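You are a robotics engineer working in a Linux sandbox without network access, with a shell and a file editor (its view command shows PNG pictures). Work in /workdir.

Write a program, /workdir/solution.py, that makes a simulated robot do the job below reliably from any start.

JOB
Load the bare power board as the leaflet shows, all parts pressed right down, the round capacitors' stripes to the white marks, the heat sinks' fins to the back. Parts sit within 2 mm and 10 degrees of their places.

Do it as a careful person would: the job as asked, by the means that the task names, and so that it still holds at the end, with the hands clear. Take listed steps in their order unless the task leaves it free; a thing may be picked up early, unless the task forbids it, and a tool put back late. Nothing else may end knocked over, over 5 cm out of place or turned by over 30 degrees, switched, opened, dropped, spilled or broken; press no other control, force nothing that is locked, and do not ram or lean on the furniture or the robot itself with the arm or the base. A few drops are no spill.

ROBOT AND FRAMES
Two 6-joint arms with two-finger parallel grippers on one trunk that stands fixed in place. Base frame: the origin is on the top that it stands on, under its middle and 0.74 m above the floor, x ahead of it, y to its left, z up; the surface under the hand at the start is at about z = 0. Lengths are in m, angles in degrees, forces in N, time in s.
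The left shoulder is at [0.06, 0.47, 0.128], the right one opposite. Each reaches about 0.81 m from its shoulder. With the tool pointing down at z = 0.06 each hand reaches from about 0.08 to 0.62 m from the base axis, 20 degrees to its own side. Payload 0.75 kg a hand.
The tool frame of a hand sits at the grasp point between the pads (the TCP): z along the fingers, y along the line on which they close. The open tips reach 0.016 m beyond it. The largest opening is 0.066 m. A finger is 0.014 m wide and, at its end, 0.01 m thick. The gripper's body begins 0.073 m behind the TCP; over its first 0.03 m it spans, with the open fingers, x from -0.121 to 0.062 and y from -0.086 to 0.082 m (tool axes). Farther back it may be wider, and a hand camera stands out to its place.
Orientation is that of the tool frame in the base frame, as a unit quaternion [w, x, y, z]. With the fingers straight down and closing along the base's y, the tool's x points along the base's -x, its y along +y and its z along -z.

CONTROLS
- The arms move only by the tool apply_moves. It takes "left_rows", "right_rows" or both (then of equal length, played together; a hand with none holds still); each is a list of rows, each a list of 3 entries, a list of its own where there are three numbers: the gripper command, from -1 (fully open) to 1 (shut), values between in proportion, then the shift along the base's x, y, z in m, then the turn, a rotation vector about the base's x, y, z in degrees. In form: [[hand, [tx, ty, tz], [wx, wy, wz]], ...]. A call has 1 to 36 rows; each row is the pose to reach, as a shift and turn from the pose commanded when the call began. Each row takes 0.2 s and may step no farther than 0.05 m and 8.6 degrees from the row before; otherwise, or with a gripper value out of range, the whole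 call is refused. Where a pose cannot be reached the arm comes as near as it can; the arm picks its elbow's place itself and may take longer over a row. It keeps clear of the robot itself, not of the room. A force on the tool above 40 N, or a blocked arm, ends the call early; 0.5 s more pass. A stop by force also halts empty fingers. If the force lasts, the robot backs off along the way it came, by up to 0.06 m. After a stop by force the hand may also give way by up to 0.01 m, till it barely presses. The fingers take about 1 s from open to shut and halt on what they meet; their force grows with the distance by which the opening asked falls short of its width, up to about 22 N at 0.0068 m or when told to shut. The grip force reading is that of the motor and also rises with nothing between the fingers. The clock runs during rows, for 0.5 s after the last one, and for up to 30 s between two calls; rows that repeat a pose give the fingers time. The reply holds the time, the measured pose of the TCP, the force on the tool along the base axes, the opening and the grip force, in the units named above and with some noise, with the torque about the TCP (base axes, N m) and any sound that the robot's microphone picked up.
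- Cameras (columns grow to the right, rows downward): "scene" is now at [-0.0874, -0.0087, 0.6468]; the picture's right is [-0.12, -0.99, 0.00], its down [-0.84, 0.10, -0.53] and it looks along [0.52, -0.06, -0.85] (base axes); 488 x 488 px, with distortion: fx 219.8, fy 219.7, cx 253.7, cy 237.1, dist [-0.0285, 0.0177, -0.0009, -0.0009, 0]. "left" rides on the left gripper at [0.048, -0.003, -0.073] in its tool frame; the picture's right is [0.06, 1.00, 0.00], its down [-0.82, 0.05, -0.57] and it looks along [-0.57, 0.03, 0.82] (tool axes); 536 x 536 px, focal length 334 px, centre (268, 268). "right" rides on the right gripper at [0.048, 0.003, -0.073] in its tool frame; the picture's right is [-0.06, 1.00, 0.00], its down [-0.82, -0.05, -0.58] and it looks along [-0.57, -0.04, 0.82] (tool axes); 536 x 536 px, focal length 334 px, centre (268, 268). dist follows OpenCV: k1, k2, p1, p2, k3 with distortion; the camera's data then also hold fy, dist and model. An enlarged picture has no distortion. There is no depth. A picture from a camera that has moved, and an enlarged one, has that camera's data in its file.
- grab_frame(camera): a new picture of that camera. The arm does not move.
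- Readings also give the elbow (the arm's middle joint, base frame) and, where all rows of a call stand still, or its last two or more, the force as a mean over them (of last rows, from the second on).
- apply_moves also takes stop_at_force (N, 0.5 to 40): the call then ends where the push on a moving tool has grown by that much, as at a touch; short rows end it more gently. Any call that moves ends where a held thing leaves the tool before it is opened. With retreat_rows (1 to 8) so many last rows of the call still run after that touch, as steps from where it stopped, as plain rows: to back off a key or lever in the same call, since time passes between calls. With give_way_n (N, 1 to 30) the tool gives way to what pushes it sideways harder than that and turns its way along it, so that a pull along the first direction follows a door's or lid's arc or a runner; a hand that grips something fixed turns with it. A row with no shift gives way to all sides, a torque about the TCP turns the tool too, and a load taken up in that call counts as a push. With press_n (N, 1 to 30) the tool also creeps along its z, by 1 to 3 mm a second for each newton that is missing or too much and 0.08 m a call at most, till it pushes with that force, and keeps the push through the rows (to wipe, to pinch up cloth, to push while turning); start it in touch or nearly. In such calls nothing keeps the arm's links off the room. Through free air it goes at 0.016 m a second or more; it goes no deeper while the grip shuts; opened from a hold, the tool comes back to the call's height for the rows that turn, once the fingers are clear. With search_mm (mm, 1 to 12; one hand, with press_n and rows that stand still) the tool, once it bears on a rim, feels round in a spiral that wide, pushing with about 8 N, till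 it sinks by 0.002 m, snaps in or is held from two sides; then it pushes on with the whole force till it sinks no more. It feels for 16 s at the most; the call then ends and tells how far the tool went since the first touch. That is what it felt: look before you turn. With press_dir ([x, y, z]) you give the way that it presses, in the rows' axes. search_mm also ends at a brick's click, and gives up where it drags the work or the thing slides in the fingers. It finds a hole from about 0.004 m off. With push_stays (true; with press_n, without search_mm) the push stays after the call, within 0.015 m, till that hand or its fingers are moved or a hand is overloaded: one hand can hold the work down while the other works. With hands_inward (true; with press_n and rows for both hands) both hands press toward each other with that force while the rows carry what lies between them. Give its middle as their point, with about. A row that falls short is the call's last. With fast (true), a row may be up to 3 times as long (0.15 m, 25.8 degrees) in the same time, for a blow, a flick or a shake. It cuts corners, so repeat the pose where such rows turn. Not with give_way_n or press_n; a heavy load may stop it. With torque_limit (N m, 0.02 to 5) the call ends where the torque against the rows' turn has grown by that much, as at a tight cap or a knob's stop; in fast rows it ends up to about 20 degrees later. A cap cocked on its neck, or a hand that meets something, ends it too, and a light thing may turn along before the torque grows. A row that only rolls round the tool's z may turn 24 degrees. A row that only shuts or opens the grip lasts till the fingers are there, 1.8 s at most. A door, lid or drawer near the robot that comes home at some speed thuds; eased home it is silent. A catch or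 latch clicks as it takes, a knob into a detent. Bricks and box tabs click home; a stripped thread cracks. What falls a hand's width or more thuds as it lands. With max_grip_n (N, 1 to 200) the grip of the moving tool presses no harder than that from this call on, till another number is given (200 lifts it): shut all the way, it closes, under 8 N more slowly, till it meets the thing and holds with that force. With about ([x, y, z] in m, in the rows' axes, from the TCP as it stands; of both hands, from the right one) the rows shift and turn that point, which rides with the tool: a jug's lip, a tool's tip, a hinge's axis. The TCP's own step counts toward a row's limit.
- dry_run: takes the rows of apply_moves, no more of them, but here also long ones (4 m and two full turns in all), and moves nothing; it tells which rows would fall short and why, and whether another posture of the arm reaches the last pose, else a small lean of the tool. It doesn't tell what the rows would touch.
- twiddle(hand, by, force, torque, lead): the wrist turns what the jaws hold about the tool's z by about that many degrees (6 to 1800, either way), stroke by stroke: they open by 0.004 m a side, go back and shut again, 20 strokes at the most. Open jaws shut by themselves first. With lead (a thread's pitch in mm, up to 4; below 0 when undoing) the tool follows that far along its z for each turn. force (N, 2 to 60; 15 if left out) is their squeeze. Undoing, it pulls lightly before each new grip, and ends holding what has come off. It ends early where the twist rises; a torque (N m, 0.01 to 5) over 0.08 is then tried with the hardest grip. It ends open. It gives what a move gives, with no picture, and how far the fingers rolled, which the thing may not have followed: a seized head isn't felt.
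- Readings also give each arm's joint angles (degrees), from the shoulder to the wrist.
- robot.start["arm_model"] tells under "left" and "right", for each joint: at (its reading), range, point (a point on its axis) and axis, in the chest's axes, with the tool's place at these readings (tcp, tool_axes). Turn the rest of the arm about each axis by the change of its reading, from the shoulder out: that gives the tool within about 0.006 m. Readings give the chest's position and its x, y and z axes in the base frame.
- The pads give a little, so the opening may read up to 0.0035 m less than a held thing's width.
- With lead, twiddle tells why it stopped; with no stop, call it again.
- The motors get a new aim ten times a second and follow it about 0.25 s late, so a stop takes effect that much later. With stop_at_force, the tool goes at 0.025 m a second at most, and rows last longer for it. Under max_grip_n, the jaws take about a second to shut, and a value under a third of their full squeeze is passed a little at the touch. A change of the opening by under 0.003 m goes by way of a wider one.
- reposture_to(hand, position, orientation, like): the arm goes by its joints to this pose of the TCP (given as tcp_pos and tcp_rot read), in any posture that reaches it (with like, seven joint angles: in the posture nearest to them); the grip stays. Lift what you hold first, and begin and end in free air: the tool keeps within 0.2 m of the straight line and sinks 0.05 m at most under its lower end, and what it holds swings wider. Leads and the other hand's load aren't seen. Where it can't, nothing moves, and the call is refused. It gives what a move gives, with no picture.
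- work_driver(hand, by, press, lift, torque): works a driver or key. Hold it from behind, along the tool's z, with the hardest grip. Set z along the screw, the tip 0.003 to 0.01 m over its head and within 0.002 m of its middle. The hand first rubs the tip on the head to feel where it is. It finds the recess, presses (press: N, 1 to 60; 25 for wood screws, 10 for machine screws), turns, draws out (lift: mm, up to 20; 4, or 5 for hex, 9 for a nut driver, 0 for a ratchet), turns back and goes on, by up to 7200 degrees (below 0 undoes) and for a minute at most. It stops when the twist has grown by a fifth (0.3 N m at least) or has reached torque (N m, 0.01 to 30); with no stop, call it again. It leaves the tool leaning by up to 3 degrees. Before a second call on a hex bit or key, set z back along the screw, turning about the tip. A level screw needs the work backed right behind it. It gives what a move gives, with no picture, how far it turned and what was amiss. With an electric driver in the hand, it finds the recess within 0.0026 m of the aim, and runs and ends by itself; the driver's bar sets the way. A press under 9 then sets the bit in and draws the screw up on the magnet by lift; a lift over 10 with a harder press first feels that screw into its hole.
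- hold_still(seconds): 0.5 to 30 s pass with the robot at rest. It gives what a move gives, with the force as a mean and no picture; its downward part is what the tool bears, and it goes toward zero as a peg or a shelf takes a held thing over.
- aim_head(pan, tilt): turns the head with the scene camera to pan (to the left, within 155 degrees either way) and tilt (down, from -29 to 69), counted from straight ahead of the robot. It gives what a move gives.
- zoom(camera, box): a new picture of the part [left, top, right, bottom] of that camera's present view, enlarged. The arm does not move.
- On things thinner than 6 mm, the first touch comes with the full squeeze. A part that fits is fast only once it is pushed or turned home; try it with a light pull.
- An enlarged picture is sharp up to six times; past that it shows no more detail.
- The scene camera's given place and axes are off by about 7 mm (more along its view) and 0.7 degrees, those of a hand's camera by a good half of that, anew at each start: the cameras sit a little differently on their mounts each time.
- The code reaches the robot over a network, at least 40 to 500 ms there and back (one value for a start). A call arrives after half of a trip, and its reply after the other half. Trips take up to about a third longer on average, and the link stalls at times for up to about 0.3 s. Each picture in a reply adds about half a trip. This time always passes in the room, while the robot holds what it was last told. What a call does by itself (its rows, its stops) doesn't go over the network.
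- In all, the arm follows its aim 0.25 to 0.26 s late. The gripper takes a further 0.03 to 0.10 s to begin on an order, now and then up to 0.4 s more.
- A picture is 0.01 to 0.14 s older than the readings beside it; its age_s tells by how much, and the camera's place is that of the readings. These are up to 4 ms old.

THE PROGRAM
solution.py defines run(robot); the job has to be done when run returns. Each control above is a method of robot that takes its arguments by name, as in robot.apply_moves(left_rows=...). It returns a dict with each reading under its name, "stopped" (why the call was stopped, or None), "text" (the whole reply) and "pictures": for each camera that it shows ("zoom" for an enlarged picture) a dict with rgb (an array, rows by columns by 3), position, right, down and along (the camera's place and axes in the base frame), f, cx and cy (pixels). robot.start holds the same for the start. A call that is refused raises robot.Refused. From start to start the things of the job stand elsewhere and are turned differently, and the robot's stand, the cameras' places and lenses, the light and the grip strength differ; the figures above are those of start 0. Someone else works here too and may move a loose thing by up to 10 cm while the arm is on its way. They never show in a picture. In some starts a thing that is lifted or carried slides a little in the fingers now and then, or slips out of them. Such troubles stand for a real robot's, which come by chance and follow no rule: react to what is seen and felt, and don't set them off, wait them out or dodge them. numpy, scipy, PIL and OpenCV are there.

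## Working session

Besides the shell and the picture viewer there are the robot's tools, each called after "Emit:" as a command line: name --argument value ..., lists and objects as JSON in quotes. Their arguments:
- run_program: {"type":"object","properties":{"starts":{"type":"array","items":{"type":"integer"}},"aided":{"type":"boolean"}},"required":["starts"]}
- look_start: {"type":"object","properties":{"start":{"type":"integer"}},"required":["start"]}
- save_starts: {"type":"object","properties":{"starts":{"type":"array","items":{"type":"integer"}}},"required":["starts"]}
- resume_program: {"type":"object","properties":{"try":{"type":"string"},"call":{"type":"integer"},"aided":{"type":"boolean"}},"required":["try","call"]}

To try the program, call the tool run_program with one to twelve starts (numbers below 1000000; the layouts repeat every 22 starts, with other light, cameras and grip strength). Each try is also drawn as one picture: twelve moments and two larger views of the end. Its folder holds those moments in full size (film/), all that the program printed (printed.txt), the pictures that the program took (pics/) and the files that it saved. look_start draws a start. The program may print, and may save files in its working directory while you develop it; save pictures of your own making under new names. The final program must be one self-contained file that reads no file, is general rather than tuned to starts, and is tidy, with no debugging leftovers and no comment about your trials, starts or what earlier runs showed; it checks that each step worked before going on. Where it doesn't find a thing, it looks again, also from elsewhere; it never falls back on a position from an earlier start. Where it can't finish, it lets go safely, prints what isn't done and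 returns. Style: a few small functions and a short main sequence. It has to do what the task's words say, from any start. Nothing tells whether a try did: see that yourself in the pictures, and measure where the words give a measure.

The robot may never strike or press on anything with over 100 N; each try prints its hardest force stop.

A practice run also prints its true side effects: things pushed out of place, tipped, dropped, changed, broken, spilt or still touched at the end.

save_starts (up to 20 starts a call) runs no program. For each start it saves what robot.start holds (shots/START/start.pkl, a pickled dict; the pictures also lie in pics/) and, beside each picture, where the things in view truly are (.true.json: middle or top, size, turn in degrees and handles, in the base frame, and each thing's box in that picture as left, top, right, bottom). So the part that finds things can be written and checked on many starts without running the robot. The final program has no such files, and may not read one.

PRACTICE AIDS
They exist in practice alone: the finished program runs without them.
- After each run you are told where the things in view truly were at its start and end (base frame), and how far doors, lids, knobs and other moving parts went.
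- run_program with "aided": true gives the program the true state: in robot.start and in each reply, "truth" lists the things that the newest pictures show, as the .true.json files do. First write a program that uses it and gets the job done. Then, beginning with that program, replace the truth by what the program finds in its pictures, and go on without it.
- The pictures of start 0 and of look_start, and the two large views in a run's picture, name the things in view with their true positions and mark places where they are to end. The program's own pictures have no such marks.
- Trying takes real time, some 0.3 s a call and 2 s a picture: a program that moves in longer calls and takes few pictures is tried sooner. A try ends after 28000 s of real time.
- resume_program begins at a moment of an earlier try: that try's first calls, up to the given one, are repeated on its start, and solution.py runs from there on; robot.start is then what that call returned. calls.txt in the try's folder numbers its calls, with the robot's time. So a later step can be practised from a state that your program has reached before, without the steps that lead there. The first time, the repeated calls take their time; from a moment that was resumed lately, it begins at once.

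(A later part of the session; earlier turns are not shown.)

```bash
cd /workdir; cat src/25_board.py src/30_arm.py src/35_rig.py
```

```text
# ---------------------------------------------------------------- the board

BOARD_TOP = 37.5
Slot = namedtuple("Slot", "name x y z", defaults=[0.0])
SLOTS = [Slot("fuse", -58, -69, 5.5), Slot("fuse cover", -58, -69),
         Slot("output header", 98, -69), Slot("mains header", -106, -69),
         Slot("bridge rectifier", -100, 64), Slot("relay", 2, -30),
         Slot("mains capacitor", -48, -30), Slot("mains capacitor", -2, -69),
         Slot("ring choke", 52, -30), Slot("line choke", -98, -30),
         Slot("output capacitor", 60, 17), Slot("output capacitor", 100, 17), Slot("output capacitor", 100, -30),
         Slot("standby transformer", 45, -69), Slot("main transformer", 6, 17),
         Slot("heat sink", -37, 64), Slot("heat sink", 38, 64),
         Slot("reservoir capacitor", -100, 17), Slot("reservoir capacitor", -52, 17)]
CANS = ("output capacitor", "reservoir capacitor")
RAILS = [box(x, (-95, 95), (-38, 5)) for x in ((-140, -122), (118, 136))]
HOLDER = [box((-146, 143), (-99, 99), (-38, -26)), box((-124, 120), (-90, 90), (-38, 0)), *RAILS]
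CLIPS = [box((x - 3, x + 3), (-74, -64), (0, 10)) for x in (-70.3, -45.7)]


class Print:
    """The white outlines on the board, in the board's frame: x to its right, y to its back."""
    middle = np.zeros(3)

    def __init__(self):
        rows = []
        for slot in SLOTS[2:]:
            shape = SHAPES[slot.name]
            centre, (a, b) = np.r_[shape.middle[:2] + slot[1:3], 0], shape.half[:2] + 0.7
            if slot.name in CANS:
                angles = np.arange(85 * DEG, 275 * DEG, 2 / a)
                rows += [np.r_[centre + a * R[:, 0], R[:, 1]] for R in spin(2, angles)]
            else:
                for along, across, length, offset in ((X, Y, a, b), (Y, X, b, a)):
                    rows += [np.r_[centre + t * along + side * offset * across, along]
                             for side in (-1, 1) for t in np.linspace(2 - length, length - 2, int(length))]
        self.points, self.tangents = np.hsplit(np.array(rows), 2)

    def edges_from(self, eye):
        return self.points, self.tangents, np.full(len(self.points), 2.0)

    @staticmethod
    def signal(view, lines, normals):
        """How much paler each pixel is than both its sides."""
        side = normals[:, None] * max(2.0, view.focal / (view.eye[2] - BOARD_TOP) * 0.9)
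        flanks = np.maximum(sample(view.paleness, lines + side), sample(view.paleness, lines - side))
        return np.maximum(sample(view.paleness, lines) - flanks, 0)


PRINT = Print()


def fit_print(T, view, reaches, stiffness):
    T = refine(PRINT, T, [view], reaches, stiffness)
    _, weights, merit = edge_merit(PRINT, T, view, 0.8)
    return Fit(weights @ (merit - 0.3), weights @ merit / (weights.sum() + 1), T)


def search_print(view, centre, span, headings):
    """The board's pose, sought within a span about a centre and at the given headings."""
    frame = shift((*centre[:2], BOARD_TOP))
    flat = cv2.morphologyEx(view.flattened(view.paleness, frame, 0.5, 2 * span + 300), cv2.MORPH_TOPHAT, np.ones((7, 7)))
    hsv = view.flattened(view.hsv, frame, 2, span // 2 + 75)
    lines = cv2.resize(support(flat / 3), hsv.shape[:2], interpolation=cv2.INTER_AREA)
    lines *= cv2.blur(likeness(hsv, "board"), (7, 7)) + 0.1
    lines = cv2.GaussianBlur(lines, (0, 0), 1) - cv2.GaussianBlur(lines, (0, 0), 4)
    peaks = []
    for heading, scale in product(headings, (0.93, 1, 1.07)):
        template = np.zeros((150, 150), np.float32)
        column, row, _ = (PRINT.points @ spin(2, heading).T * scale / 2 + 75).round().astype(int).clip(0, 149).T
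        np.add.at(template, (row, column), 1)
        _, score, _, place = cv2.minMaxLoc(cv2.matchTemplate(lines, template, cv2.TM_CCORR))
        middle = np.r_[centre[:2] + 2 * np.array(place) - span, BOARD_TOP]
        peaks.append((score, pose(spin(2, heading), view.eye + (middle - view.eye) / scale)))
    fits = [fit_print(T, view, (8, 8, 6, 5, 4, 3, 2, 1.5, 1, 1), trust(36, 20))
            for _, T in sorted(peaks, key=lambda peak: -peak[0])[:4]]
    return max(fits, key=score_of)
# ---------------------------------------------------------------- one arm

SHOULDERS = {"left": (60, 470, 128.35), "right": (60, -470, 128.35)}
UPPER_ARM, FOREARM, HAND = np.array([59.55, 0, 300]), 300.0, 200.0
LOWEST = np.array([-165, -95, 10, -165, 14, -165]) * DEG
HIGHEST = np.array([165, 66, 170, 165, 121, 165]) * DEG
GIVE = np.array([0.14, 0.13, 0.13, 1.0, 0.9, 1.0]) * DEG / 1000
FRICTION = np.array([0.08, 0.78, 0.38, 0.18, 0.18, 0.15]) * DEG
TIP, PAD, WIDEST = np.array([3.4, 0, 16]), np.array([3.4, 0, 12.5]), 66.0


def chain(q):
    """The poses of upper arm, forearm and tool, from the shoulder."""
    waist = spin(2, q[..., 0])
    upper = waist @ spin(1, q[..., 1])
    fore = waist @ spin(1, q[..., 1] + q[..., 2] - np.pi / 2)
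    tool = fore @ spin(0, q[..., 3]) @ spin(1, q[..., 4]) @ spin(0, q[..., 5]) @ spin(1, np.pi / 2)
    elbow = upper @ UPPER_ARM
    return pose(upper), pose(fore, elbow), pose(tool, elbow + FOREARM * fore[..., 0] + HAND * tool[..., 2])


def angles_for(T):
    """Joint angles for tool poses given from the shoulder."""
    wrist, upper = T[..., :3, 3] - HAND * T[..., :3, 2], norm(UPPER_ARM)
    reach, crook = norm(wrist, axis=-1), np.arctan2(UPPER_ARM[0], UPPER_ARM[2])
    waist = np.arctan2(wrist[..., 1], wrist[..., 0])
    raised = np.arccos(np.clip((upper ** 2 + reach ** 2 - FOREARM ** 2) / (2 * upper * reach), -1, 1))
    shoulder = np.arccos(wrist[..., 2] / reach) - raised - crook
    elbow = np.arccos(np.clip((reach ** 2 - upper ** 2 - FOREARM ** 2) / (2 * upper * FOREARM), -1, 1)) + crook
    fore = spin(2, waist) @ spin(1, shoulder + elbow - np.pi / 2)
    N = np.swapaxes(fore, -1, -2) @ T[..., :3, :3] @ spin(1, -np.pi / 2)
    return np.stack([waist, shoulder, elbow, np.arctan2(N[..., 1, 0], -N[..., 2, 0]),
                     np.arccos(np.clip(N[..., 0, 0], -1, 1)), np.arctan2(N[..., 0, 1], N[..., 0, 2])], -1)


def leeway(q):
    """How far joint angles are from their limits; the elbow keeps clear of the stretched arm."""
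    return np.minimum(q - LOWEST - [0, 0, 22 * DEG, 0, 0, 0], HIGHEST - q).min(-1)


def give(q, push=np.zeros(3)):
    """How far the joints' aims must lead them to bear the arm's weight and a push of the tool (N)."""
    def energy(angles):
        _, fore, tool = chain(angles)
        weights = 8.8 * fore[..., 2, 3] + 3.7 * apply(fore, FOREARM * X)[..., 2]
        return weights + 9.3 * apply(tool, (-15, 0, -125))[..., 2] + tool[..., :3, 3] @ push

    return GIVE * (energy(q[..., None, :] + 1e-5 * np.eye(6)) - energy(q[..., None, :])) / 1e-5


def finger_ring(side, width, depth):
    """The corners of a finger's cross-section at a distance from its tip."""
    inner, outer = width / 2 + 0.1 * depth, width / 2 + 1.7 + 0.48 * min(depth, 70)
    back, front = -5.4 - 0.356 * min(depth, 70), 5.4 + 0.287 * min(depth, 70)
    return TIP + [(x, side * y, -depth) for x, y in ((back, inner), (front, inner), (front, outer), (back, outer))]


@lru_cache(maxsize=None)
def fingers(width):
    return [Solid(np.concatenate([finger_ring(side, width, d) for d in (0, 70, 89)])) for side in (-1, 1)]


PALM = [box((-22, 22), (-86, 86), (-103, -73)), box((-40, 40), (-40, 40), (-225, -100)),
        box((20, 72), (-18, 18), (-110, -64)), box((-122, -20), (-32, 32), (-158, -86))]
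PALM_POINTS = np.concatenate([
    list(product(*[np.linspace(a, b, int((b - a) / 55) + 2) for a, b in zip(s.corners.min(0), s.corners.max(0))]))
    for s in PALM])
LIMBS = [box((-40, 75), (-45, 45), (0, 330)), box((-35, 300), (-35, 35), (-35, 35))]
LIMB_POINTS = [np.array(list(product((-40, 75), (-45, 45), np.linspace(130, 330, 5)))),
               np.array(list(product(np.linspace(-35, 300, 8), (-35, 35), (-35, 35))))]


@lru_cache(maxsize=None)
def hand_points(width):
    """Points on the outside of a hand with this opening, closest together at the finger tips."""
    rings = np.array([finger_ring(1, width, d) for d in (0, 3, 6, 10, 14, 19, 25, 33, 43, 56, 72)])
    finger = np.concatenate([rings.reshape(-1, 3), (rings[::2, 0] + rings[::2, 1]) / 2, (rings[:, 2] + rings[:, 3]) / 2])
    return np.concatenate([finger * (1, -1, 1), finger, PALM_POINTS])


def hand_solids(width):
    return fingers(width) + PALM


def camera_pose(picture):
    axes = Rotation.from_matrix(np.stack([picture[k] for k in ("right", "down", "along")], 1))
    return pose(axes.as_matrix(), 1000 * picture["position"])


class Arm:
    """What is known of an arm: its readings, its commanded pose, its errors and what it holds."""

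    def __init__(self, name, start):
        self.name, self.shoulder = name, shift(SHOULDERS[name])
        self.read(start)
        picture = start["pictures"][name]
        self.focal, self.pixels = picture["f"], len(picture["rgb"])
        self.given_mount = inv(self.nominal(self.q)) @ camera_pose(picture)
        self.set_errors(np.zeros(18))
        self.guess_aim()
        self.opening, self.load = WIDEST, None

    def read(self, reply):
        angles = np.delete(reply[f"{self.name}_joint angles"], 2) * DEG
        T = self.nominal(angles * (-1, 1, 1, -1, 1, -1) if self.name == "left" else angles)
        T[:3, 3] = 1000 * np.array(reply[f"{self.name}_tcp_pos"])
        self.q = self.nominal_angles(T)
        self.width = 1000 * reply[f"{self.name}_gripper_width"]
        self.force = np.array(reply[f"{self.name}_contact_force"])

    def set_errors(self, errors):
        """Six joint offsets, then small moves of the camera's mount and of the arm's foot."""
        self.errors, self.offsets = errors, errors[:6]
        self.mount = self.given_mount @ nudge(errors[6:12])
        self.foot = self.shoulder @ nudge(errors[12:])

    def nominal(self, q):
        return self.shoulder @ chain(q)[2]

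    def nominal_angles(self, T):
        return angles_for(inv(self.shoulder) @ T)

    def tool(self, q=None):
        """Where the tool truly is at these joint readings."""
        return self.foot @ chain((self.q if q is None else q) + self.offsets)[2]

    def solve(self, T):
        return angles_for(inv(self.foot) @ T) - self.offsets

    @property
    def gap(self):
        return round(self.width if self.load else self.opening)

    def points(self, q):
        """Points on the outside of the arm and its load."""
        upper, fore, tool = (self.foot @ T for T in chain(q + self.offsets))
        load = [apply(tool @ self.load.pose, self.load.shape.hull.corners)] if self.load else []
        return np.concatenate([apply(upper, LIMB_POINTS[0]), apply(fore, LIMB_POINTS[1]),
                               apply(tool, hand_points(self.gap)), *load], -2)

    def solids(self, q=None, with_load=True):
        upper, fore, tool = (self.foot @ T for T in chain((self.q if q is None else q) + self.offsets))
        load = [self.load.shape.hull.at(tool @ self.load.pose)] if self.load and with_load else []
        return [LIMBS[0].at(upper), LIMBS[1].at(fore), *[s.at(tool) for s in hand_solids(self.gap)], *load]

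    def aims_along(self, path, push=np.zeros(3)):
        """Joint aims that lead the joints along a path, against weight and friction."""
        lags, lag = [], np.zeros(6)
        for step in np.diff(path, axis=0, prepend=[self.q]):
            lag = np.where(abs(step) > 0.03 * DEG, np.sign(step) * FRICTION, lag)
            lags.append(lag)
        return path + give(path, push) + lags

    def guess_aim(self):
        """For when the robot has set the commanded pose itself."""
        self.aim, self.checks = self.nominal(self.q + give(self.q)), np.zeros(6)

    def check_aim(self, start, goal):
        """Betters the guess of the commanded pose from where a free move has ended."""
        moved = abs(goal - start) > 1.5 * DEG
        self.checks = np.minimum(self.checks + moved, 6)
        self.aim = self.nominal(self.nominal_angles(self.aim) + moved * (self.q - goal) / np.maximum(self.checks, 1))
# ---------------------------------------------------------------- moving and looking

def octagon(middle, radius, height):
    corners = spin(2, (np.arange(8) + 0.5) * np.pi / 4)[:, :, 0] * radius / np.cos(np.pi / 8)
    return Solid(np.r_[corners, corners + height * Z] + (*middle[:2], 0))


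FIXTURES = [box((-2000, 2000), (-2000, 2000), (-500, 0)), octagon((0, 0), 60, 70),
            box((-120, 30), (-30, 30), (0, 900)),
            *[octagon(foot, *size) for foot in SHOULDERS.values() for size in ((102, 20), (60, 165))]]
DOWNWARD, NEVER = spin(1, np.pi), 1e6


def spaced(arm, waypoints):
    """Joint angles along waypoints in equal steps of about one row each."""
    corners = np.array([arm.q, *waypoints])
    fine = np.concatenate([np.linspace(a, b, 25) for a, b in zip(corners, corners[1:])])
    T = arm.nominal(fine)
    steps = np.maximum(norm(np.diff(T[:, :3, 3], axis=0), axis=1) / 40, norm(rotvec(T[1:] @ inv(T[:-1])), axis=1) / (7 * DEG))
    return fine, np.r_[0, np.cumsum(np.maximum(steps, abs(np.diff(fine, axis=0)).max(1) / (12 * DEG)))]


def eased(count):
    """Shares of a way at each row, starting and ending gently."""
    speeds = np.minimum(1, np.minimum(np.arange(1, count + 1), np.arange(count, 0, -1)) / 2.5)
    return np.cumsum(speeds) / speeds.sum()


class Rig:
    """The robot's two arms and cameras."""

    def __init__(self, robot):
        self.robot = robot
        self.arms = [Arm(name, robot.start) for name in SHOULDERS]
        self.heard = ""

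    def other(self, arm):
        return self.arms[arm is self.arms[0]]

    def send(self, poses, **options):
        """One call that plays commanded poses; tells why it was stopped, if it was."""
        rows = {f"{arm.name}_rows": [[1 - 2 * arm.opening / WIDEST, ((T[:3, 3] - arm.aim[:3, 3]) / 1000).tolist(),
                                      (rotvec(T @ inv(arm.aim)) / DEG).tolist()] for T in Ts]
                for arm, Ts in poses.items()}
        reply = self.robot.apply_moves(**rows, **options)
        self.heard += reply["text"]
        for arm in self.arms:
            arm.read(reply)
        for arm, Ts in poses.items():
            arm.aim = Ts[-1]
            if reply["stopped"] or "press_n" in options:
                arm.guess_aim()
        return reply["stopped"]

    def play(self, poses, **options):
        """Plays commanded poses, with more rows put in where a step is too long."""
        tracks = [np.array([arm.aim, *Ts]) for arm, Ts in poses.items()]
        rows = []
        for a, b in zip(np.stack(tracks, 1), np.stack(tracks, 1)[1:]):
            spins, shifts = rotvec(b @ inv(a)), (b - a)[:, :3, 3]
            count = int(max(norm(spins, axis=1).max() / (8.5 * DEG), norm(shifts, axis=1).max() / 49)) + 1
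            rows += [pose(Rotation.from_rotvec(spins * t).as_matrix() @ a[:, :3, :3], a[:, :3, 3] + shifts * t)
                     for t in np.arange(1, count + 1) / count]
        for chunk in np.array_split(np.array(rows), (len(rows) + 35) // 36):
            stopped = self.send(dict(zip(poses, np.swapaxes(chunk, 0, 1))), **options)
            if stopped:
                raise Trouble(f"a move was stopped ({stopped})")

    def follow(self, routes, slow=1.0):
        """Leads arms through their joint waypoints together."""
        ways = {arm: spaced(arm, waypoints) for arm, waypoints in routes.items()}
        shares = eased(int(slow * max(length[-1] for _, length in ways.values()) + 2.5))
        poses, starts = {}, {arm: arm.q for arm in routes}
        for arm, (fine, length) in ways.items():
            path = np.stack([np.interp(shares * length[-1], length, column) for column in fine.T], 1)
            poses[arm] = arm.nominal(arm.aims_along(path))
        self.play(poses)
        for arm, waypoints in routes.items():
            if norm(arm.tool()[:3, 3] - arm.tool(waypoints[-1])[:3, 3]) > 25:
                raise Trouble(f"the {arm.name} arm did not arrive")
            arm.check_aim(([starts[arm]] + waypoints)[-2], waypoints[-1])

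    def step(self, arm, T, push=np.zeros(3), pace=12.0):
        """A short straight move of the tool; joints that are nearly there are left alone."""
        here = arm.tool()
        spin_by, shift_by = rotvec(T @ inv(here)), (T - here)[:3, 3]
        count = int(max(norm(shift_by) / pace, norm(spin_by) / (4 * DEG))) + 1
        path = arm.solve(np.array([shift(shift_by * t) @ turn(spin_by * t, here[:3, 3]) @ here for t in eased(count)]))
        if leeway(path).min() < -8 * DEG:
            raise Trouble(f"a step is out of the {arm.name} arm's reach")
        path = np.where(abs(path - arm.q).max(0) > 0.08 * DEG, path, arm.q)
        self.play({arm: arm.nominal(arm.aims_along(path, push))})

    def settle(self, arm, T, within=1.0, tries=4):
        """Steps until the finger tips are within a distance (one, or one for each axis) of their place."""
        for _ in range(tries):
            if norm((apply(arm.tool(), TIP) - apply(T, TIP)) / within) < 1:
                break
            self.step(arm, T)

    def grip(self, arm, opening, rows=1):
        """Sets the opening, with the arm aimed where it is so that it does not creep on."""
        arm.opening = float(np.clip(opening, 0, WIDEST))
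        self.play({arm: [arm.nominal(arm.q + give(arm.q))] * rows})

    def look(self, arm, at=None, span=70.0):
        """A picture of the arm's camera; about a point, it is enlarged to show a span of mm."""
        if at is None:
            picture = self.robot.grab_frame(camera=arm.name)["pictures"][arm.name]
            given = camera_pose(picture)
        else:
            size, local = arm.pixels, apply(inv(arm.tool() @ arm.mount), at)
            half = np.clip(arm.focal * span / local[2], size / 6, size - 2) / 2
            centre = np.clip(arm.focal * local[:2] / local[2] + size / 2, half, size - half)
            picture = self.robot.zoom(camera=arm.name, box=np.r_[centre - half, centre + half].tolist())
            picture = picture["pictures"]["zoom"]
            given = camera_pose(picture)
        arm.q = arm.nominal_angles(given @ inv(arm.given_mount))
        screens = [s.at(arm.tool()) for s in fingers(round(arm.width))] + self.other(arm).solids(with_load=False)
        return View(picture["rgb"], picture["f"], (picture["cx"] - 0.5, picture["cy"] - 0.5),
                    arm.tool() @ arm.mount, screens)


def free_along(arm, waypoints, solids, margin):
    """Whether the way keeps its margin, or as much of it as its two ends have."""
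    fine, length = spaced(arm, waypoints)
    at = np.linspace(0, length[-1], int(length[-1] * 2.5) + 3)
    path = np.stack([np.interp(at, length, column) for column in fine.T], 1)
    room = clearance(arm.points(path), solids, margin + 1).min(1)
    needed = np.minimum(margin, np.minimum(room[0] + 4 * at, room[-1] + 4 * at[::-1]) - 1)
    return (room >= needed).all()


def route(arm, goal, solids, margin=18):
    """Joint waypoints to a goal, by way of raised or drawn-in poses if the direct way is not free."""
    def detours(q):
        T = arm.tool(q)
        back = -T[:3, 2]
        moves = [60 * Z, 50 * back, 130 * Z, 60 * back + 80 * Z, 200 * Z]
        options = [arm.solve(shift(move) @ T) for move in moves]
        options += [q + np.array([0, -a, b, 0, 0, 0]) * DEG for a, b in ((12, 0), (25, 5), (40, 30))]
        return [[]] + [[v] for v in options if leeway(v) > -5 * DEG and abs(v - q).max() < 60 * DEG]

    middle = [[], [np.r_[(arm.q[0] + goal[0]) / 2, -25 * DEG, 90 * DEG, (arm.q[3:] + goal[3:]) / 2]]]
    ways = [a + m + b + [goal] for m in middle for a in detours(arm.q) for b in detours(goal)]
    ways.sort(key=lambda way: norm(np.diff([arm.q, *way], axis=0) * (3, 3, 2, 1, 1, 1), axis=1).sum())
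    for way in ways:
        if free_along(arm, way, solids, margin):
            return way
    return None


def effort(arm, q):
    """About how many seconds the way to these joint angles takes."""
    return norm((q - arm.q) * (2.2, 2.2, 1.5, 1.3, 1.3, 1.3), axis=-1)


def strain(q):
    """The cost of a posture near the joints' limits or with the forearm rolled far."""
    room = leeway(q)
    return np.where(room > 0, 2 * np.exp(-abs(room) / (5 * DEG)) + 0.3 * q[..., 3] ** 2 + 0.05 * q[..., 5] ** 2, NEVER)


def viewpoints(arm, target, distances, sights, solids, margin=15):
    """Free joint angles from which the camera sees a target above its fingers, and their lines of sight."""
    cameras = np.array([pose(facing(sight), target - distance * sight) for distance in distances for sight in sights])
    rolls = pose(spin(2, np.arange(12) * np.pi / 6) @ spin(0, -8 * DEG))
    cameras = (cameras[:, None] @ rolls).reshape(-1, 4, 4)
    q = arm.solve(cameras @ inv(arm.mount))
    good = np.flatnonzero(leeway(q) > 0)
    good = good[clearance(arm.points(q[good]), solids, margin + 1).min(1, initial=99) > margin]
    return q[good], unit(target - cameras[good, :3, 3])


def downward_sights(steepest, count=200):
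    return np.array([-Z] + [s for s in directions(count) if -s[2] > np.cos(steepest * DEG)])


def travel(rig, goals, solids):
    """Brings arms to joint angles by free ways: together if they stay apart, else one after the other."""
    ways = {arm: route(arm, q, solids + rig.other(arm).solids()) for arm, q in goals.items()}
    if None not in ways.values() and (len(ways) == 1 or stay_apart(ways)):
        return rig.follow(ways)
    for arm in sorted(goals, key=lambda arm: ways[arm] is None):
        way = route(arm, goals[arm], solids + rig.other(arm).solids())
        if way is None:
            raise Unreachable(f"no free way for the {arm.name} arm")
        rig.follow({arm: way})


def stay_apart(ways):
    paths = []
    for arm, waypoints in ways.items():
        fine, length = spaced(arm, waypoints)
        paths.append(fine[np.searchsorted(length, np.linspace(0, length[-1], 20)).clip(0, len(fine) - 1)])
    first, second = ways
    return all(clearance(first.points(a), second.solids(b)).min() > 15 for a, b in zip(*paths))


def resting(arm):
    side = np.sign(arm.shoulder[1, 3])
    return arm.solve(pose(spin(2, -side * 20 * DEG) @ DOWNWARD, (290, side * 420, 210)))


def park(rig, arm, solids):
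    if effort(arm, resting(arm)) > 0.3:
        travel(rig, {arm: resting(arm)}, solids)


def bring(rig, arm, q, solids):
    """Brings an arm to joint angles; the other one withdraws if it is near the way there."""
    other, goals = rig.other(arm), {arm: q}
    if clearance(arm.points(np.linspace(arm.q, q, 6)), other.solids(), 60).min() < 50:
        goals[other] = resting(other)
    travel(rig, goals, solids)


def visit(rig, arm, target, distances, sights, solids):
    """Brings a camera to the handiest of the given viewpoints."""
    options, _ = viewpoints(arm, target, distances, sights, solids)
    if not len(options):
        raise Unreachable("no viewpoint is in reach")
    arm.opening = WIDEST
    bring(rig, arm, options[(effort(arm, options) + strain(options)).argmin()], solids)
```

```bash
cd /workdir; cat src/40_calibrate.py src/42_bench.py src/45_survey.py
```

```text
# ---------------------------------------------------------------- calibrating on the board's print

ERROR_SPREAD = np.r_[np.array([0.7, 0.7, 0.7, 3, 3, 3, 0.4, 0.4, 0.4]) * DEG, 4, 4, 4,
                     np.array([0.3, 0.3, 0.05]) * DEG, 5, 5, 4]
Sighting = namedtuple("Sighting", "arm q points rays")


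def board_pose(x, y, heading):
    return pose(spin(2, heading), (x, y, BOARD_TOP))


def heading_of(T):
    return np.arctan2(T[1, 0], T[0, 0])


def sighting(arm, view, fit):
    points, _, merit = edge_merit(PRINT, fit.pose, view, 0.8)
    points = points[merit > 0.5]
    points = points[::len(points) // 16 + 1]
    return Sighting(arm, arm.q, points, unit(apply(inv(view.camera) @ fit.pose, points)))


def fit_errors(arms, sightings, board):
    """Sets the arms' errors to agree with the sightings; gives the board's pose and each one's misfit."""
    def misfits(x):
        for arm, errors in zip(arms, x[3:].reshape(2, -1)):
            arm.set_errors(errors * ERROR_SPREAD)
        T = board_pose(x[0], x[1], x[2] / 100)
        return [(unit(apply(inv(s.arm.tool(s.q) @ s.arm.mount) @ T, s.points)) - s.rays) / 0.003 for s in sightings]

    start = np.r_[board[:2, 3], 100 * heading_of(board), *[arm.errors / ERROR_SPREAD for arm in arms]]
    x = least_squares(lambda x: np.r_[np.concatenate(misfits(x)).ravel(), x[3:]], start, method="lm").x
    return board_pose(x[0], x[1], x[2] / 100), [norm(m, axis=1).mean() for m in misfits(x)]


def varied(candidates, taken, count, start):
    """Joint angles that differ most from each other, in a short order."""
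    weights, chosen = np.array([2, 2, 2, 1.3, 1.6, 0.6]), []
    for _ in range(count):
        chosen.append(candidates[cdist(candidates * weights, (taken + chosen) * weights).min(1).argmax()])
    tours = np.array([[start, *order] for order in permutations(chosen)])
    return list(tours[norm(np.diff(tours, axis=1), axis=2).sum(1).argmin(), 1:])


def find_board(rig, solids):
    """The board's rough pose, from overhead views of one hand or else the other."""
    for arm, y in zip(rig.arms * 2, (60, -60, 220, -220)):
        park(rig, rig.other(arm), solids)
        visit(rig, arm, np.array([340, y, 0]), (340, 300), downward_sights(20), solids)
        fit = search_print(rig.look(arm), np.array([340, y]), 220, np.arange(90) * 4 * DEG)
        if fit.score > 150 and fit.share > 0.5:
            return board_pose(*fit.pose[:2, 3], heading_of(fit.pose))
    raise Trouble("the board was not found")


def calibrate(rig):
    """Learns both arms' errors from varied views of the board; gives the board's pose."""
    solids = FIXTURES + [LOW_THINGS.at(shift(25 * Z)), *[LEAFLET.at(shift((290, y, 40))) for y in (-230, 230)]]
    board, sightings = find_board(rig, solids), []
    for arm in rig.arms:
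        other = rig.other(arm)
        park(rig, other, solids)
        around = solids + other.solids()
        spots = [apply(board, (x, 0, 0)) for x in (-50, 50)]
        options = np.concatenate([viewpoints(arm, spot, (170, 240), downward_sights(42), around, 25)[0] for spot in spots])
        options = options[(abs(options[:, 3]) < 75 * DEG) & (abs(options[:, 5]) < 110 * DEG)]
        for q in varied(options, [options.mean(0)], 7, arm.q):
            travel(rig, {arm: q}, solids)
            view = rig.look(arm)
            fit = search_print(view, board[:2, 3], 44, heading_of(board) + np.arange(-9, 10, 3) * DEG)
            if fit.score > 150 and fit.share > 0.55:
                sightings.append(sighting(arm, view, fit))
                board, misfits = fit_errors(rig.arms, sightings, board)
    note("calibrated", np.array(misfits), board, *[a.errors / ERROR_SPREAD for a in rig.arms])
    if min(sum(s.arm is arm for s in sightings) for arm in rig.arms) < 5 or max(misfits) > 2.5:
        raise Trouble("the views of the board disagree")
    return board
# ---------------------------------------------------------------- where everything is

MAT_TOP, FOAM_TOP = 7.0, 15.0
MAT = box((-160, 160), (-450, 450), (-9, MAT_TOP))
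FOAMS = [box((-125, 125), (y - 120, y + 120), (0, FOAM_TOP)) for y in (-300, 300)]
LEAFLET = Solid(np.array([(x, y, z) for y in (-212, 212) for x, z in ((176, 0), (312, 268), (330, 0))], float))
LOW_THINGS = box((60, 900), (-900, 900), (0, 50))


class Part:
    """A part with its pose (in the room, or in the tool's frame while it is held) and the evidence for it."""

    def __init__(self, name, T, score=99.0):
        self.name, self.shape, self.pose, self.score = name, SHAPES[name], T, score

    @property
    def middle(self):
        return apply(self.pose, self.shape.middle)

    @property
    def solid(self):
        return self.shape.hull.at(self.pose)


def hovering(part, solids):
    """How far a part seems to float over the solids; pins that stick in the foam do not count."""
    gaps = clearance(apply(part.pose, part.shape.corners), solids)
    stuck = part.pose[2, 2] > 0.99 and gaps.min() < -2.5
    return gaps[part.shape.corners[:, 2] >= (0 if stuck else -PIN)].min()


class Bench:
    """The board, the furniture round it, the loose parts that are known and the slots that are filled."""

    def __init__(self, board):
        self.board, self.loose, self.filled, self.mistakes = board, [], [], []
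        self.furnish(board[:2, 3], 16)

    def furnish(self, middle, leaflet_shift):
        self.mat = shift((*middle, 0))
        self.foams = [foam.at(self.mat) for foam in FOAMS]
        self.leaflet = LEAFLET.at(self.mat @ shift(leaflet_shift * Y))

    def seat(self, slot):
        return self.board @ shift(slot[1:])

    @property
    def holder(self):
        return [s.at(self.board) for s in HOLDER]

    @property
    def furniture(self):
        return FIXTURES + self.foams + [MAT.at(self.mat), self.leaflet] + self.holder

    @property
    def seated(self):
        return [Part(slot.name, self.seat(slot)) for slot in self.filled]

    def solids(self, *without):
        parts = [part for part in self.loose if part not in without] + self.seated
        return self.furniture + [s.at(self.board) for s in CLIPS] + [part.solid for part in parts]

    @property
    def no_go(self):
        """What the arms keep clear of on their ways, unknown low things included."""
        return self.solids() + [LOW_THINGS]
# ---------------------------------------------------------------- finding the loose parts

GROUND = 12.0
MAP_STEP, MAP_HALF = 1.5, 180


def standing_out(flat):
    """How much each pixel differs from what runs on for longer than any part in some direction."""
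    log = (np.log(cv2.medianBlur(flat, 3) + np.float32(25)) * 100 - 320).clip(0, 255).astype(np.uint8)
    opened, closed = np.zeros_like(log), np.full_like(log, 255)
    for angle in np.arange(16) * np.pi / 16:
        end = np.round(25 * spin(2, angle)[:2, 0]).astype(int)
        line = cv2.line(np.zeros((51, 51), np.uint8), tuple(25 - end), tuple(25 + end), 1)
        opened = np.maximum(opened, cv2.morphologyEx(log, cv2.MORPH_OPEN, line))
        closed = np.minimum(closed, cv2.morphologyEx(log, cv2.MORPH_CLOSE, line))
    return np.maximum(log - opened.astype(np.float32), closed - log.astype(np.float32)).max(-1) / 100


def grid(centre, step, half, height):
    ticks = np.arange(-half, half + 1) * step
    return np.stack([*np.meshgrid(ticks + centre[0], ticks + centre[1]), np.full((len(ticks),) * 2, height)], -1)


def spots_in(view, centre, hues):
    """Places about a centre where something small stands out and has the given hues, the clearest first."""
    def flat(image):
        return view.flattened(image, shift((*centre[:2], GROUND)), MAP_STEP, MAP_HALF)

    marks = soft((standing_out(flat(view.rgb)) - 0.2) / 0.08)
    for hue in hues:
        marks *= 2.5 * flat(likeness(view.hsv, hue))
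    marks = cv2.GaussianBlur(marks, (0, 0), 4)
    peaks = (marks == cv2.dilate(marks, np.ones((13, 13)))) & (marks > 0.2)
    return grid(centre, MAP_STEP, MAP_HALF, GROUND)[peaks][np.argsort(-marks[peaks])]


def nearest_arm(rig, point):
    return min(rig.arms, key=lambda arm: norm(point - arm.shoulder[:3, 3]))


def measure_furniture(rig, bench):
    """Finds the mat by its two pink foams, and the leaflet by the pictures in its bottom row."""
    centre, match = bench.board[:3, 3], 0
    for side in (-1, 1):
        target = centre + side * 300 * Y
        arm = nearest_arm(rig, target)
        visit(rig, arm, target, (330, 290), downward_sights(25), bench.no_go)
        view, points = rig.look(arm), grid(target, 1, 220, FOAM_TOP)
        pink = likeness(sample(view.hsv, view.project(points)), "foam") - 0.4
        shown = np.array([view.shows(row) for row in points])
        match = match + cv2.blur(pink * shown, (250, 240))[130:-130, 130:-130]
    middle = centre[:2] + cv2.minMaxLoc(match)[3] - 90
    arm = nearest_arm(rig, centre - 60 * Y)
    sights = [s for s in downward_sights(50) if s[0] > 0.4]
    visit(rig, arm, np.r_[middle + (190, -40), 40], (300, 260), sights, bench.no_go)
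    view = rig.look(arm)
    points = np.array([(178 + 0.45 * up, y, 0.89 * up) for y in range(-240, 140) for up in range(25, 70, 5)]) + (*middle, 0)
    saturation = sample(view.hsv, view.project(points))[:, 1]
    shown = view.shows(points)
    profile = ((saturation - saturation[shown].mean()) * shown).reshape(380, -1).sum(1)
    pictures = np.repeat((-1.5, 0, 1, 0, -1.5, 0, 1), (31, 7, 94, 7, 54, 9, 95))
    bench.furnish(middle, np.correlate(profile, pictures).argmax() - 35)
    note("furniture", middle, np.correlate(profile, pictures).argmax() - 35)


def hues_of(name):
    return set(SHAPES[name].colours) & set(HUES)


def identify(view, spot, names):
    """The likeliest of the named parts at a spot; the grey ones are tried if no coloured one is plain."""
    hsv = view.flattened(view.hsv, pose(facing(unit(spot - view.eye)), spot), 1, 22)
    coloured = [name for name in names for hue in hues_of(name) if 15 < likeness(hsv, hue).sum() < 1300]
    fits = {name: spot_fit(SHAPES[name], [view], spot, 14, 8) for name in coloured}
    if not any(fit.score > 30 and fit.share > 0.6 for fit in fits.values()):
        fits |= {name: spot_fit(SHAPES[name], [view], spot, 14, 8) for name in names if not hues_of(name)}
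    if not fits:
        return None
    name = max(fits, key=lambda name: fits[name].score)
    fit = best_way_round(SHAPES[name], fits[name], [view])
    note("spot", Part(name, fit.pose), fit, [view])
    return Part(name, fit.pose, fit.score) if fit.score > 5 and fit.share > 0.42 else None


def in_full_view(view, points, margin):
    """Whether a view shows the points with their surroundings, and from near enough."""
    around = [view.shows(points + margin * move) for move in (0 * Z, X, -X, Y, -Y)]
    return np.all(around, 0) & (norm(points - view.eye, axis=1) < 430)


class Search:
    """A look over the bench for parts of some names: on and about the mat, or farther and on the board too."""

    def __init__(self, rig, bench, names, wide, hues=frozenset()):
        self.rig, self.bench, self.names, self.wide, self.hues = rig, bench, names, wide, hues
        self.tried = []

    def possible(self, points):
        """Whether parts could lie at these points."""
        bench, margin = self.bench, 190 if self.wide else 85
        free = clearance(points + 20 * Z, [*FIXTURES, bench.leaflet] + ([] if self.wide else bench.holder)) > 4
        return free & (abs(points - bench.mat[:3, 3])[:, :2] < MAT.corners.max(0)[:2] + margin).all(1)

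    def new_spots(self, view, centre):
        """Spots that have not been looked into and that nothing known accounts for."""
        bench = self.bench
        for spot in spots_in(view, centre, self.hues):
            raised = view.on_level(view.project(spot), BOARD_TOP + 7)
            on_board = (abs(apply(inv(bench.board), raised)[:2]) < (125, 90)).all()
            known = [s.at(bench.board) for s in CLIPS] if on_board else bench.holder
            known += [part.solid for part in bench.loose + bench.seated
                      if part.score > 30 and self.hues <= hues_of(part.name)]
            spot = raised if on_board else spot
            if (self.wide or not on_board) and all(norm(spot - other) > 14 for other in self.tried) \
                    and self.possible(spot[None])[0] and in_full_view(view, spot[None], 25)[0] \
                    and not blocked(spot[None] - 2 * Z, view.eye, known, -2.5)[0]:
                self.tried.append(spot)
                yield spot

    def look_into(self, arm, spot):
        """Records the part at a spot, slid along the line of sight until it rests on something."""
        bench, view = self.bench, self.rig.look(arm, spot, 90)
        part = identify(view, spot, self.names)
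        if part and sum(norm(part.middle - place) < 15 for place in bench.mistakes) < 2:
            for _ in range(3):
                gap = np.clip(hovering(part, bench.furniture), -6, 6)
                part.pose = shift(unit(part.middle - view.eye) * gap) @ part.pose
            same = [other for other in bench.loose if other.name == part.name and norm(part.middle - other.middle) < 14]
            bench.loose = [other for other in bench.loose if other not in same]
            bench.loose.append(max([part, *same], key=score_of))
            return part.score > 30 and not same
        return False

    def run(self, near, enough):
        """Goes outward from a place until so many new parts are plain or all has been seen."""
        rig, bench = self.rig, self.bench
        unseen = grid(bench.mat[:2, 3], 35, 19, GROUND).reshape(-1, 3)
        unseen = unseen[self.possible(unseen) & (unseen[:, 0] > 20)]
        unseen[clearance(unseen, bench.holder) < 3, 2] = BOARD_TOP + 12
        while len(unseen):
            unseen = unseen[np.argsort(norm(unseen - near, axis=1))]
            centre = unseen[norm(unseen - unseen[0], axis=1) < 130].mean(0)
            arm = nearest_arm(rig, centre)
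            try:
                visit(rig, arm, centre, (310, 250), downward_sights(35), bench.no_go)
            except Unreachable:
                unseen = unseen[norm(unseen - unseen[0], axis=1) > 60]
                continue
            view = rig.look(arm)
            view.screens += [bench.leaflet, *FIXTURES[1:]]
            note("overview", centre, len(unseen))
            for spot in self.new_spots(view, centre):
                enough -= self.look_into(arm, spot)
                if not enough:
                    return
            unseen = unseen[~in_full_view(view, unseen, 38) & (norm(unseen - unseen[0], axis=1) > 40)]
```

```bash
cd /workdir; cat src/50_plan.py
```

```text
# ---------------------------------------------------------------- choosing how to hold a part

HANDOVER_COST, STANDOFF = 3.0, 55.0


class Holds:
    """Tool poses in a part's frame, with the width held, the opening that clears the part, and a cost."""

    def __init__(self, poses, widths, spans, costs):
        self.poses, self.widths, self.spans, self.costs = poses, widths, spans, costs

    def __getitem__(self, which):
        return Holds(*[column[which] for column in vars(self).values()])

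    def __len__(self):
        return len(self.costs)

    def __or__(self, other):
        return Holds(*map(np.concatenate, zip(vars(self).values(), vars(other).values())))

    def dearer(self, costs):
        """The same holds with costs added, the cheapest first and the impossible ones left out."""
        costs = self.costs + costs
        return Holds(self.poses, self.widths, self.spans, costs)[np.argsort(costs)[:np.sum(costs < NEVER)]]


def thickness_map(shape, frame):
    """Cells of the frame's x-z plane that the part covers, and its least and greatest y at each."""
    ticks = np.arange(-int(shape.radius), shape.radius)
    cells = np.array(list(product(ticks, [0], ticks)))
    low, high = np.full(len(cells), 99.0), np.full(len(cells), -99.0)
    for colour in {piece.colour for piece in shape.pieces if not piece.mark} - {"pin"}:
        planes = Solid(np.concatenate([p.corners for p in shape.pieces if p.colour == colour])).planes @ frame
        limits = -(cells @ planes[:, :3].T + planes[:, 3]) / (planes[:, 1] + 1e-9)
        a, b = limits[:, planes[:, 1] < -1e-9].max(1), limits[:, planes[:, 1] > -1e-9].min(1)
        low, high = np.where(a < b, np.minimum(low, a), low), np.where(a < b, np.maximum(high, b), high)
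    return cells[low < high], low[low < high], high[low < high]


def round_axis(shape):
    """The axis about which a part's body is round, if there is one."""
    return {SHAPES["fuse"]: 0, **{SHAPES[name]: 2 for name in CANS}}.get(shape)


@lru_cache(maxsize=2)
def all_holds(shape):
    """Every pinch in which the finger tips lie well on two opposite sides of a part."""
    axis, found = round_axis(shape), []
    for closing in spin(2, np.arange(4) * np.pi / 2) if axis is None else spin(axis, np.arange(12) * np.pi / 6):
        frame = pose(closing, shape.middle)
        cells, low, high = thickness_map(shape, frame)
        for R in spin(1, np.arange(24) * 15 * DEG):
            x, _, z = (cells @ R).T
            tips = np.array(list(product(np.arange(-16, 17, 4), z.min() + np.array([4, 5.5, 7.5, 10, 13, 16, 20]))))
            side, depth = x - tips[:, :1], tips[:, 1:] - z
            under = (depth > -1) & (abs(side) < 6.5 + 0.33 * depth)
            top = np.where(under, high - 0.1 * depth.clip(0), -99).max(1, keepdims=True)
            bottom = np.where(under, low + 0.1 * depth.clip(0), 99).min(1, keepdims=True)
            touching = (high > top - 0.7) & (low < bottom + 0.7)
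            cover = (touching * np.exp(-(side / 6) ** 4 - ((depth - 3.5) / 4) ** 4)).sum(1) / 79
            for (a, b), y1, y0, share in zip(tips, top[:, 0], bottom[:, 0], cover):
                if share > 0.33:
                    y = (y0 + y1) / 2
                    found.append((frame @ pose(R) @ shift((a, y, b) - TIP), y1 - y0,
                                  2 * max(high.max() - y, y - low.min()), 4 * (1 - share) + np.hypot(a, b - 3.5) / 12))
    return Holds(*map(np.array, zip(*found))).dearer(0)


def hand_outline(holds, slack):
    """Points round each hold's hand in its tool frame, from shut to opened by a slack on each side."""
    shut = hand_points(0)
    side, outer = np.sign(hand_points(2) - shut), abs(shut[:, 1]) > 0.1 * (TIP[2] - shut[:, 2]) + 0.1
    spread = np.where(outer, holds.spans[:, None] / 2 + slack, holds.widths[:, None] / 2)
    return (shut + side * spread[..., None]).astype(np.float32)


def hand_distance(points, holds, slack):
    """The least distance of each set of points, given in the tool's frame, from that hold's hand."""
    folded = points.copy()
    beyond = abs(points[..., 1]) - holds.widths[:, None] / 2
    folded[..., 1] = beyond - beyond.clip(0, (holds.spans - holds.widths)[:, None] / 2 + slack)
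    return np.minimum(clearance(folded, fingers(0)[1:], 6), clearance(points, PALM, 24) / 4).min(1)


def tightness(room, least):
    return np.where(room > least, 3 * np.exp((least - np.maximum(room, least)) / 1.3), NEVER)


def placing_costs(arm, holds, T, solids, slack, retreat):
    """The cost of each hold on a part that stands at T, for reach, lean and room round the hand."""
    tools = T @ holds.poses
    lean = np.arccos(np.clip(-tools[:, 2, 2], -1, 1))
    costs = np.where(lean < 50 * DEG, (lean / (30 * DEG)) ** 2, NEVER)
    k = np.flatnonzero(costs < NEVER)
    q = [arm.solve(U) for U in (tools[k], shift(retreat * Z) @ tools[k], tools[k] @ shift(-retreat * Z))]
    costs[k] += np.max([strain(angles) for angles in q], 0)
    k = np.flatnonzero(costs < NEVER)
    points = apply(tools[k], hand_outline(holds[k], slack))
    room = clearance(points, solids, 12)
    room[:, -len(PALM_POINTS):] = room[:, -len(PALM_POINTS):] / 2 - 2
    costs[k] += tightness(room.min(1, initial=12), 0)
    return costs


def seating_costs(bench, arm, holds, slot):
    """For each of the part's ways round and each hold, the cost of seating the part with it."""
    off_axis = norm(apply(holds.poses, PAD)[:, :2] - SHAPES[slot.name].middle[:2], axis=1)
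    lean = 1 - abs(holds.poses[:, 2, 2]) if slot.name != "fuse" else 0
    return np.array([placing_costs(arm, holds, bench.seat(slot) @ twin, bench.solids(), 2, 40)
                     for twin in twins(SHAPES[slot.name])]) + (off_axis / 5) ** 2 + 8 * lean


def picking_costs(bench, arm, holds, part):
    """For each hold the cost of picking the part up with it, and the slack that the fingers get."""
    solids, slacks = bench.solids(part), np.array([5, 3.5, 2])
    T = shift(-np.clip(hovering(part, solids), -2.5, 2.5) * Z) @ part.pose
    costs = np.array([placing_costs(arm, holds, T, solids, slack, STANDOFF) + 2 / (slack - 1) for slack in slacks])
    return costs.min(0), slacks[costs.argmin(0)]


def passable(holds, partners, enough):
    """The holds that can pass a part to or from one of the partners, with the whole cost."""
    best = np.full(len(holds), NEVER)
    facing_each = holds.poses[:, :3, 2] @ partners.poses[:, :3, 2].T
    first, second = np.nonzero(facing_each < 0.55)
    costs = HANDOVER_COST + partners.costs[second] + 1.5 * (facing_each[first, second] + 0.1) ** 2
    order = np.argsort(holds.costs[first] + costs)[:90000]
    for k in np.array_split(order, len(order) // 1500 + 1):
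        k = k[costs[k] < best[first[k]] - 0.3]
        a, b = holds[first[k]], partners[second[k]]
        between = (inv(a.poses) @ b.poses).astype(np.float32)
        room = hand_distance(apply(between, hand_outline(b, 3)), a, 3)
        free = room > 0.8
        back = apply(inv(between[free]).astype(np.float32), hand_outline(a[free], 3))
        room[free] = np.minimum(room[free], hand_distance(back, b[free], 3))
        np.minimum.at(best, first[k], costs[k] + tightness(room, 0.8))
        if np.sum(best < NEVER) >= enough and len(k) and (holds.costs + best).min() < (a.costs + costs[k]).max() + 0.5:
            break
    return holds.dearer(best)


class Ways:
    """The holds from which each arm can get a part into its slot, at once or through the other hand."""

    def __init__(self, rig, bench, slot):
        self.rig, self.bench, self.slot = rig, bench, slot
        self.holds = all_holds(SHAPES[slot.name])
        self.seating = {arm: self.direct(arm, self.holds) for arm in rig.arms}

    def direct(self, arm, holds):
        return holds.dearer(seating_costs(self.bench, arm, holds, self.slot).min(0))

    @lru_cache(maxsize=2)
    def between(self, arm):
        return passable(self.holds[:2500], self.seating[self.rig.other(arm)][:200], 200)

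    def onward(self, arm, holds, limit=NEVER):
        """The holds with the cost of all that is still to come; ways dearer than a limit are not sought."""
        other, ways = self.rig.other(arm), self.direct(arm, holds)
        for count, seating in ((1, self.seating[other]), (2, self.seating[arm])):
            if len(seating) and len(holds):
                least = holds.costs[0] + seating.costs[0] + count * HANDOVER_COST + (count - 1) * self.holds.costs[0]
                if least + 1 < ways.costs.min(initial=limit):
                    ways = ways | passable(holds[:600], seating[:400] if count == 1 else self.between(other), 1)
        return ways.dearer(0)


def levelling(part):
    """For a round part, the turn about its axis after which some of its holds close level."""
    axis, up = round_axis(part.shape), part.pose[2, :3]
    if axis is None:
        return np.eye(4)
    return turn(np.arctan2(up[(axis + 2) % 3], up[(axis + 1) % 3]) * np.eye(3)[axis], part.shape.middle)


def plan_pick(rig, bench, part, ways=None):
    """The best arm and hold for picking a part up, with a view to seating it if ways are given."""
    holds, best = all_holds(part.shape)[:], (NEVER, None, None)
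    holds.poses = levelling(part) @ holds.poses
    for arm in sorted(rig.arms, key=lambda arm: norm(part.middle - arm.shoulder[:3, 3])):
        picks = holds.dearer(picking_costs(bench, arm, holds, part)[0])
        picks = ways.onward(arm, picks, best[0]) if ways else picks
        if len(picks) and picks.costs[0] < best[0]:
            best = picks.costs[0], arm, picks[:1]
    return best


def present_hold(arm):
    tool, body = inv(arm.load.pose), apply(arm.load.pose, arm.load.shape.corners)
    span = 2 * abs(body[:, 1]).max()
    return Holds(tool[None], np.array([min(arm.width + 2, span)]), np.array([span]), np.zeros(1))


def plan_meeting(rig, bench, giver, hold):
    """Joint angles at which the giver offers its load so that the other hand can take it with a hold."""
    taker, solids = rig.other(giver), bench.no_go
    turns = np.array([facing(z) @ spin(2, roll) for z in directions(260) if z[2] < 0.3 for roll in np.arange(18) * np.pi / 9])
    places = np.array(list(product((260, 340), np.arange(-240, 241, 80), (125, 165, 215, 275))), float)
    over_foam = clearance(places * (1, 1, 0), bench.foams) < -14
    taking, found = giver.load.pose @ hold.poses[0], []
    for place, soft_landing in zip(places, over_foam):
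        tools = pose(turns, place) @ shift(-TIP)
        a, b = giver.solve(tools), taker.solve(tools @ taking)
        costs = strain(a) + strain(b) + place[2] / 120 - 0.7 * soft_landing + effort(giver, a) / 15
        found += [(costs[k], tools[k]) for k in np.argsort(costs)[:12] if costs[k] < NEVER]
    for _, T in sorted(found, key=lambda pair: pair[0]):
        back = np.array([np.eye(4), shift(-STANDOFF * Z)])
        a, b = giver.solve(T @ back), taker.solve(T @ taking @ back)
        if min(leeway(a).min(), leeway(b).min()) > 0 and clearance(taker.points(b), solids).min() > 15 \
                and clearance(giver.points(a), solids + taker.solids(b[0])[:2]).min() > 15:
            return a[0], b[1]
    return None


def plan_handover(rig, bench, giver, ways):
    """The other hand's hold and the arms' meeting, or None if the giver had better seat its load itself."""
    held, taker = present_hold(giver), rig.other(giver)
    own = ways.direct(giver, held).costs.min(initial=NEVER)
    if own < HANDOVER_COST + 2:
        return None
    holds = passable(ways.seating[taker], held, 20)
    if holds.costs.min(initial=NEVER) > 2 * HANDOVER_COST + 3:
        holds = (holds | passable(ways.between(taker), held, 20)).dearer(0)
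    for k in np.flatnonzero(holds.costs < own)[:8]:
        meeting = plan_meeting(rig, bench, giver, holds[[k]])
        if meeting:
            return holds[[k]], meeting
    if own >= NEVER:
        raise Unreachable(f"the {giver.load.name} cannot be passed on")
    return None
```

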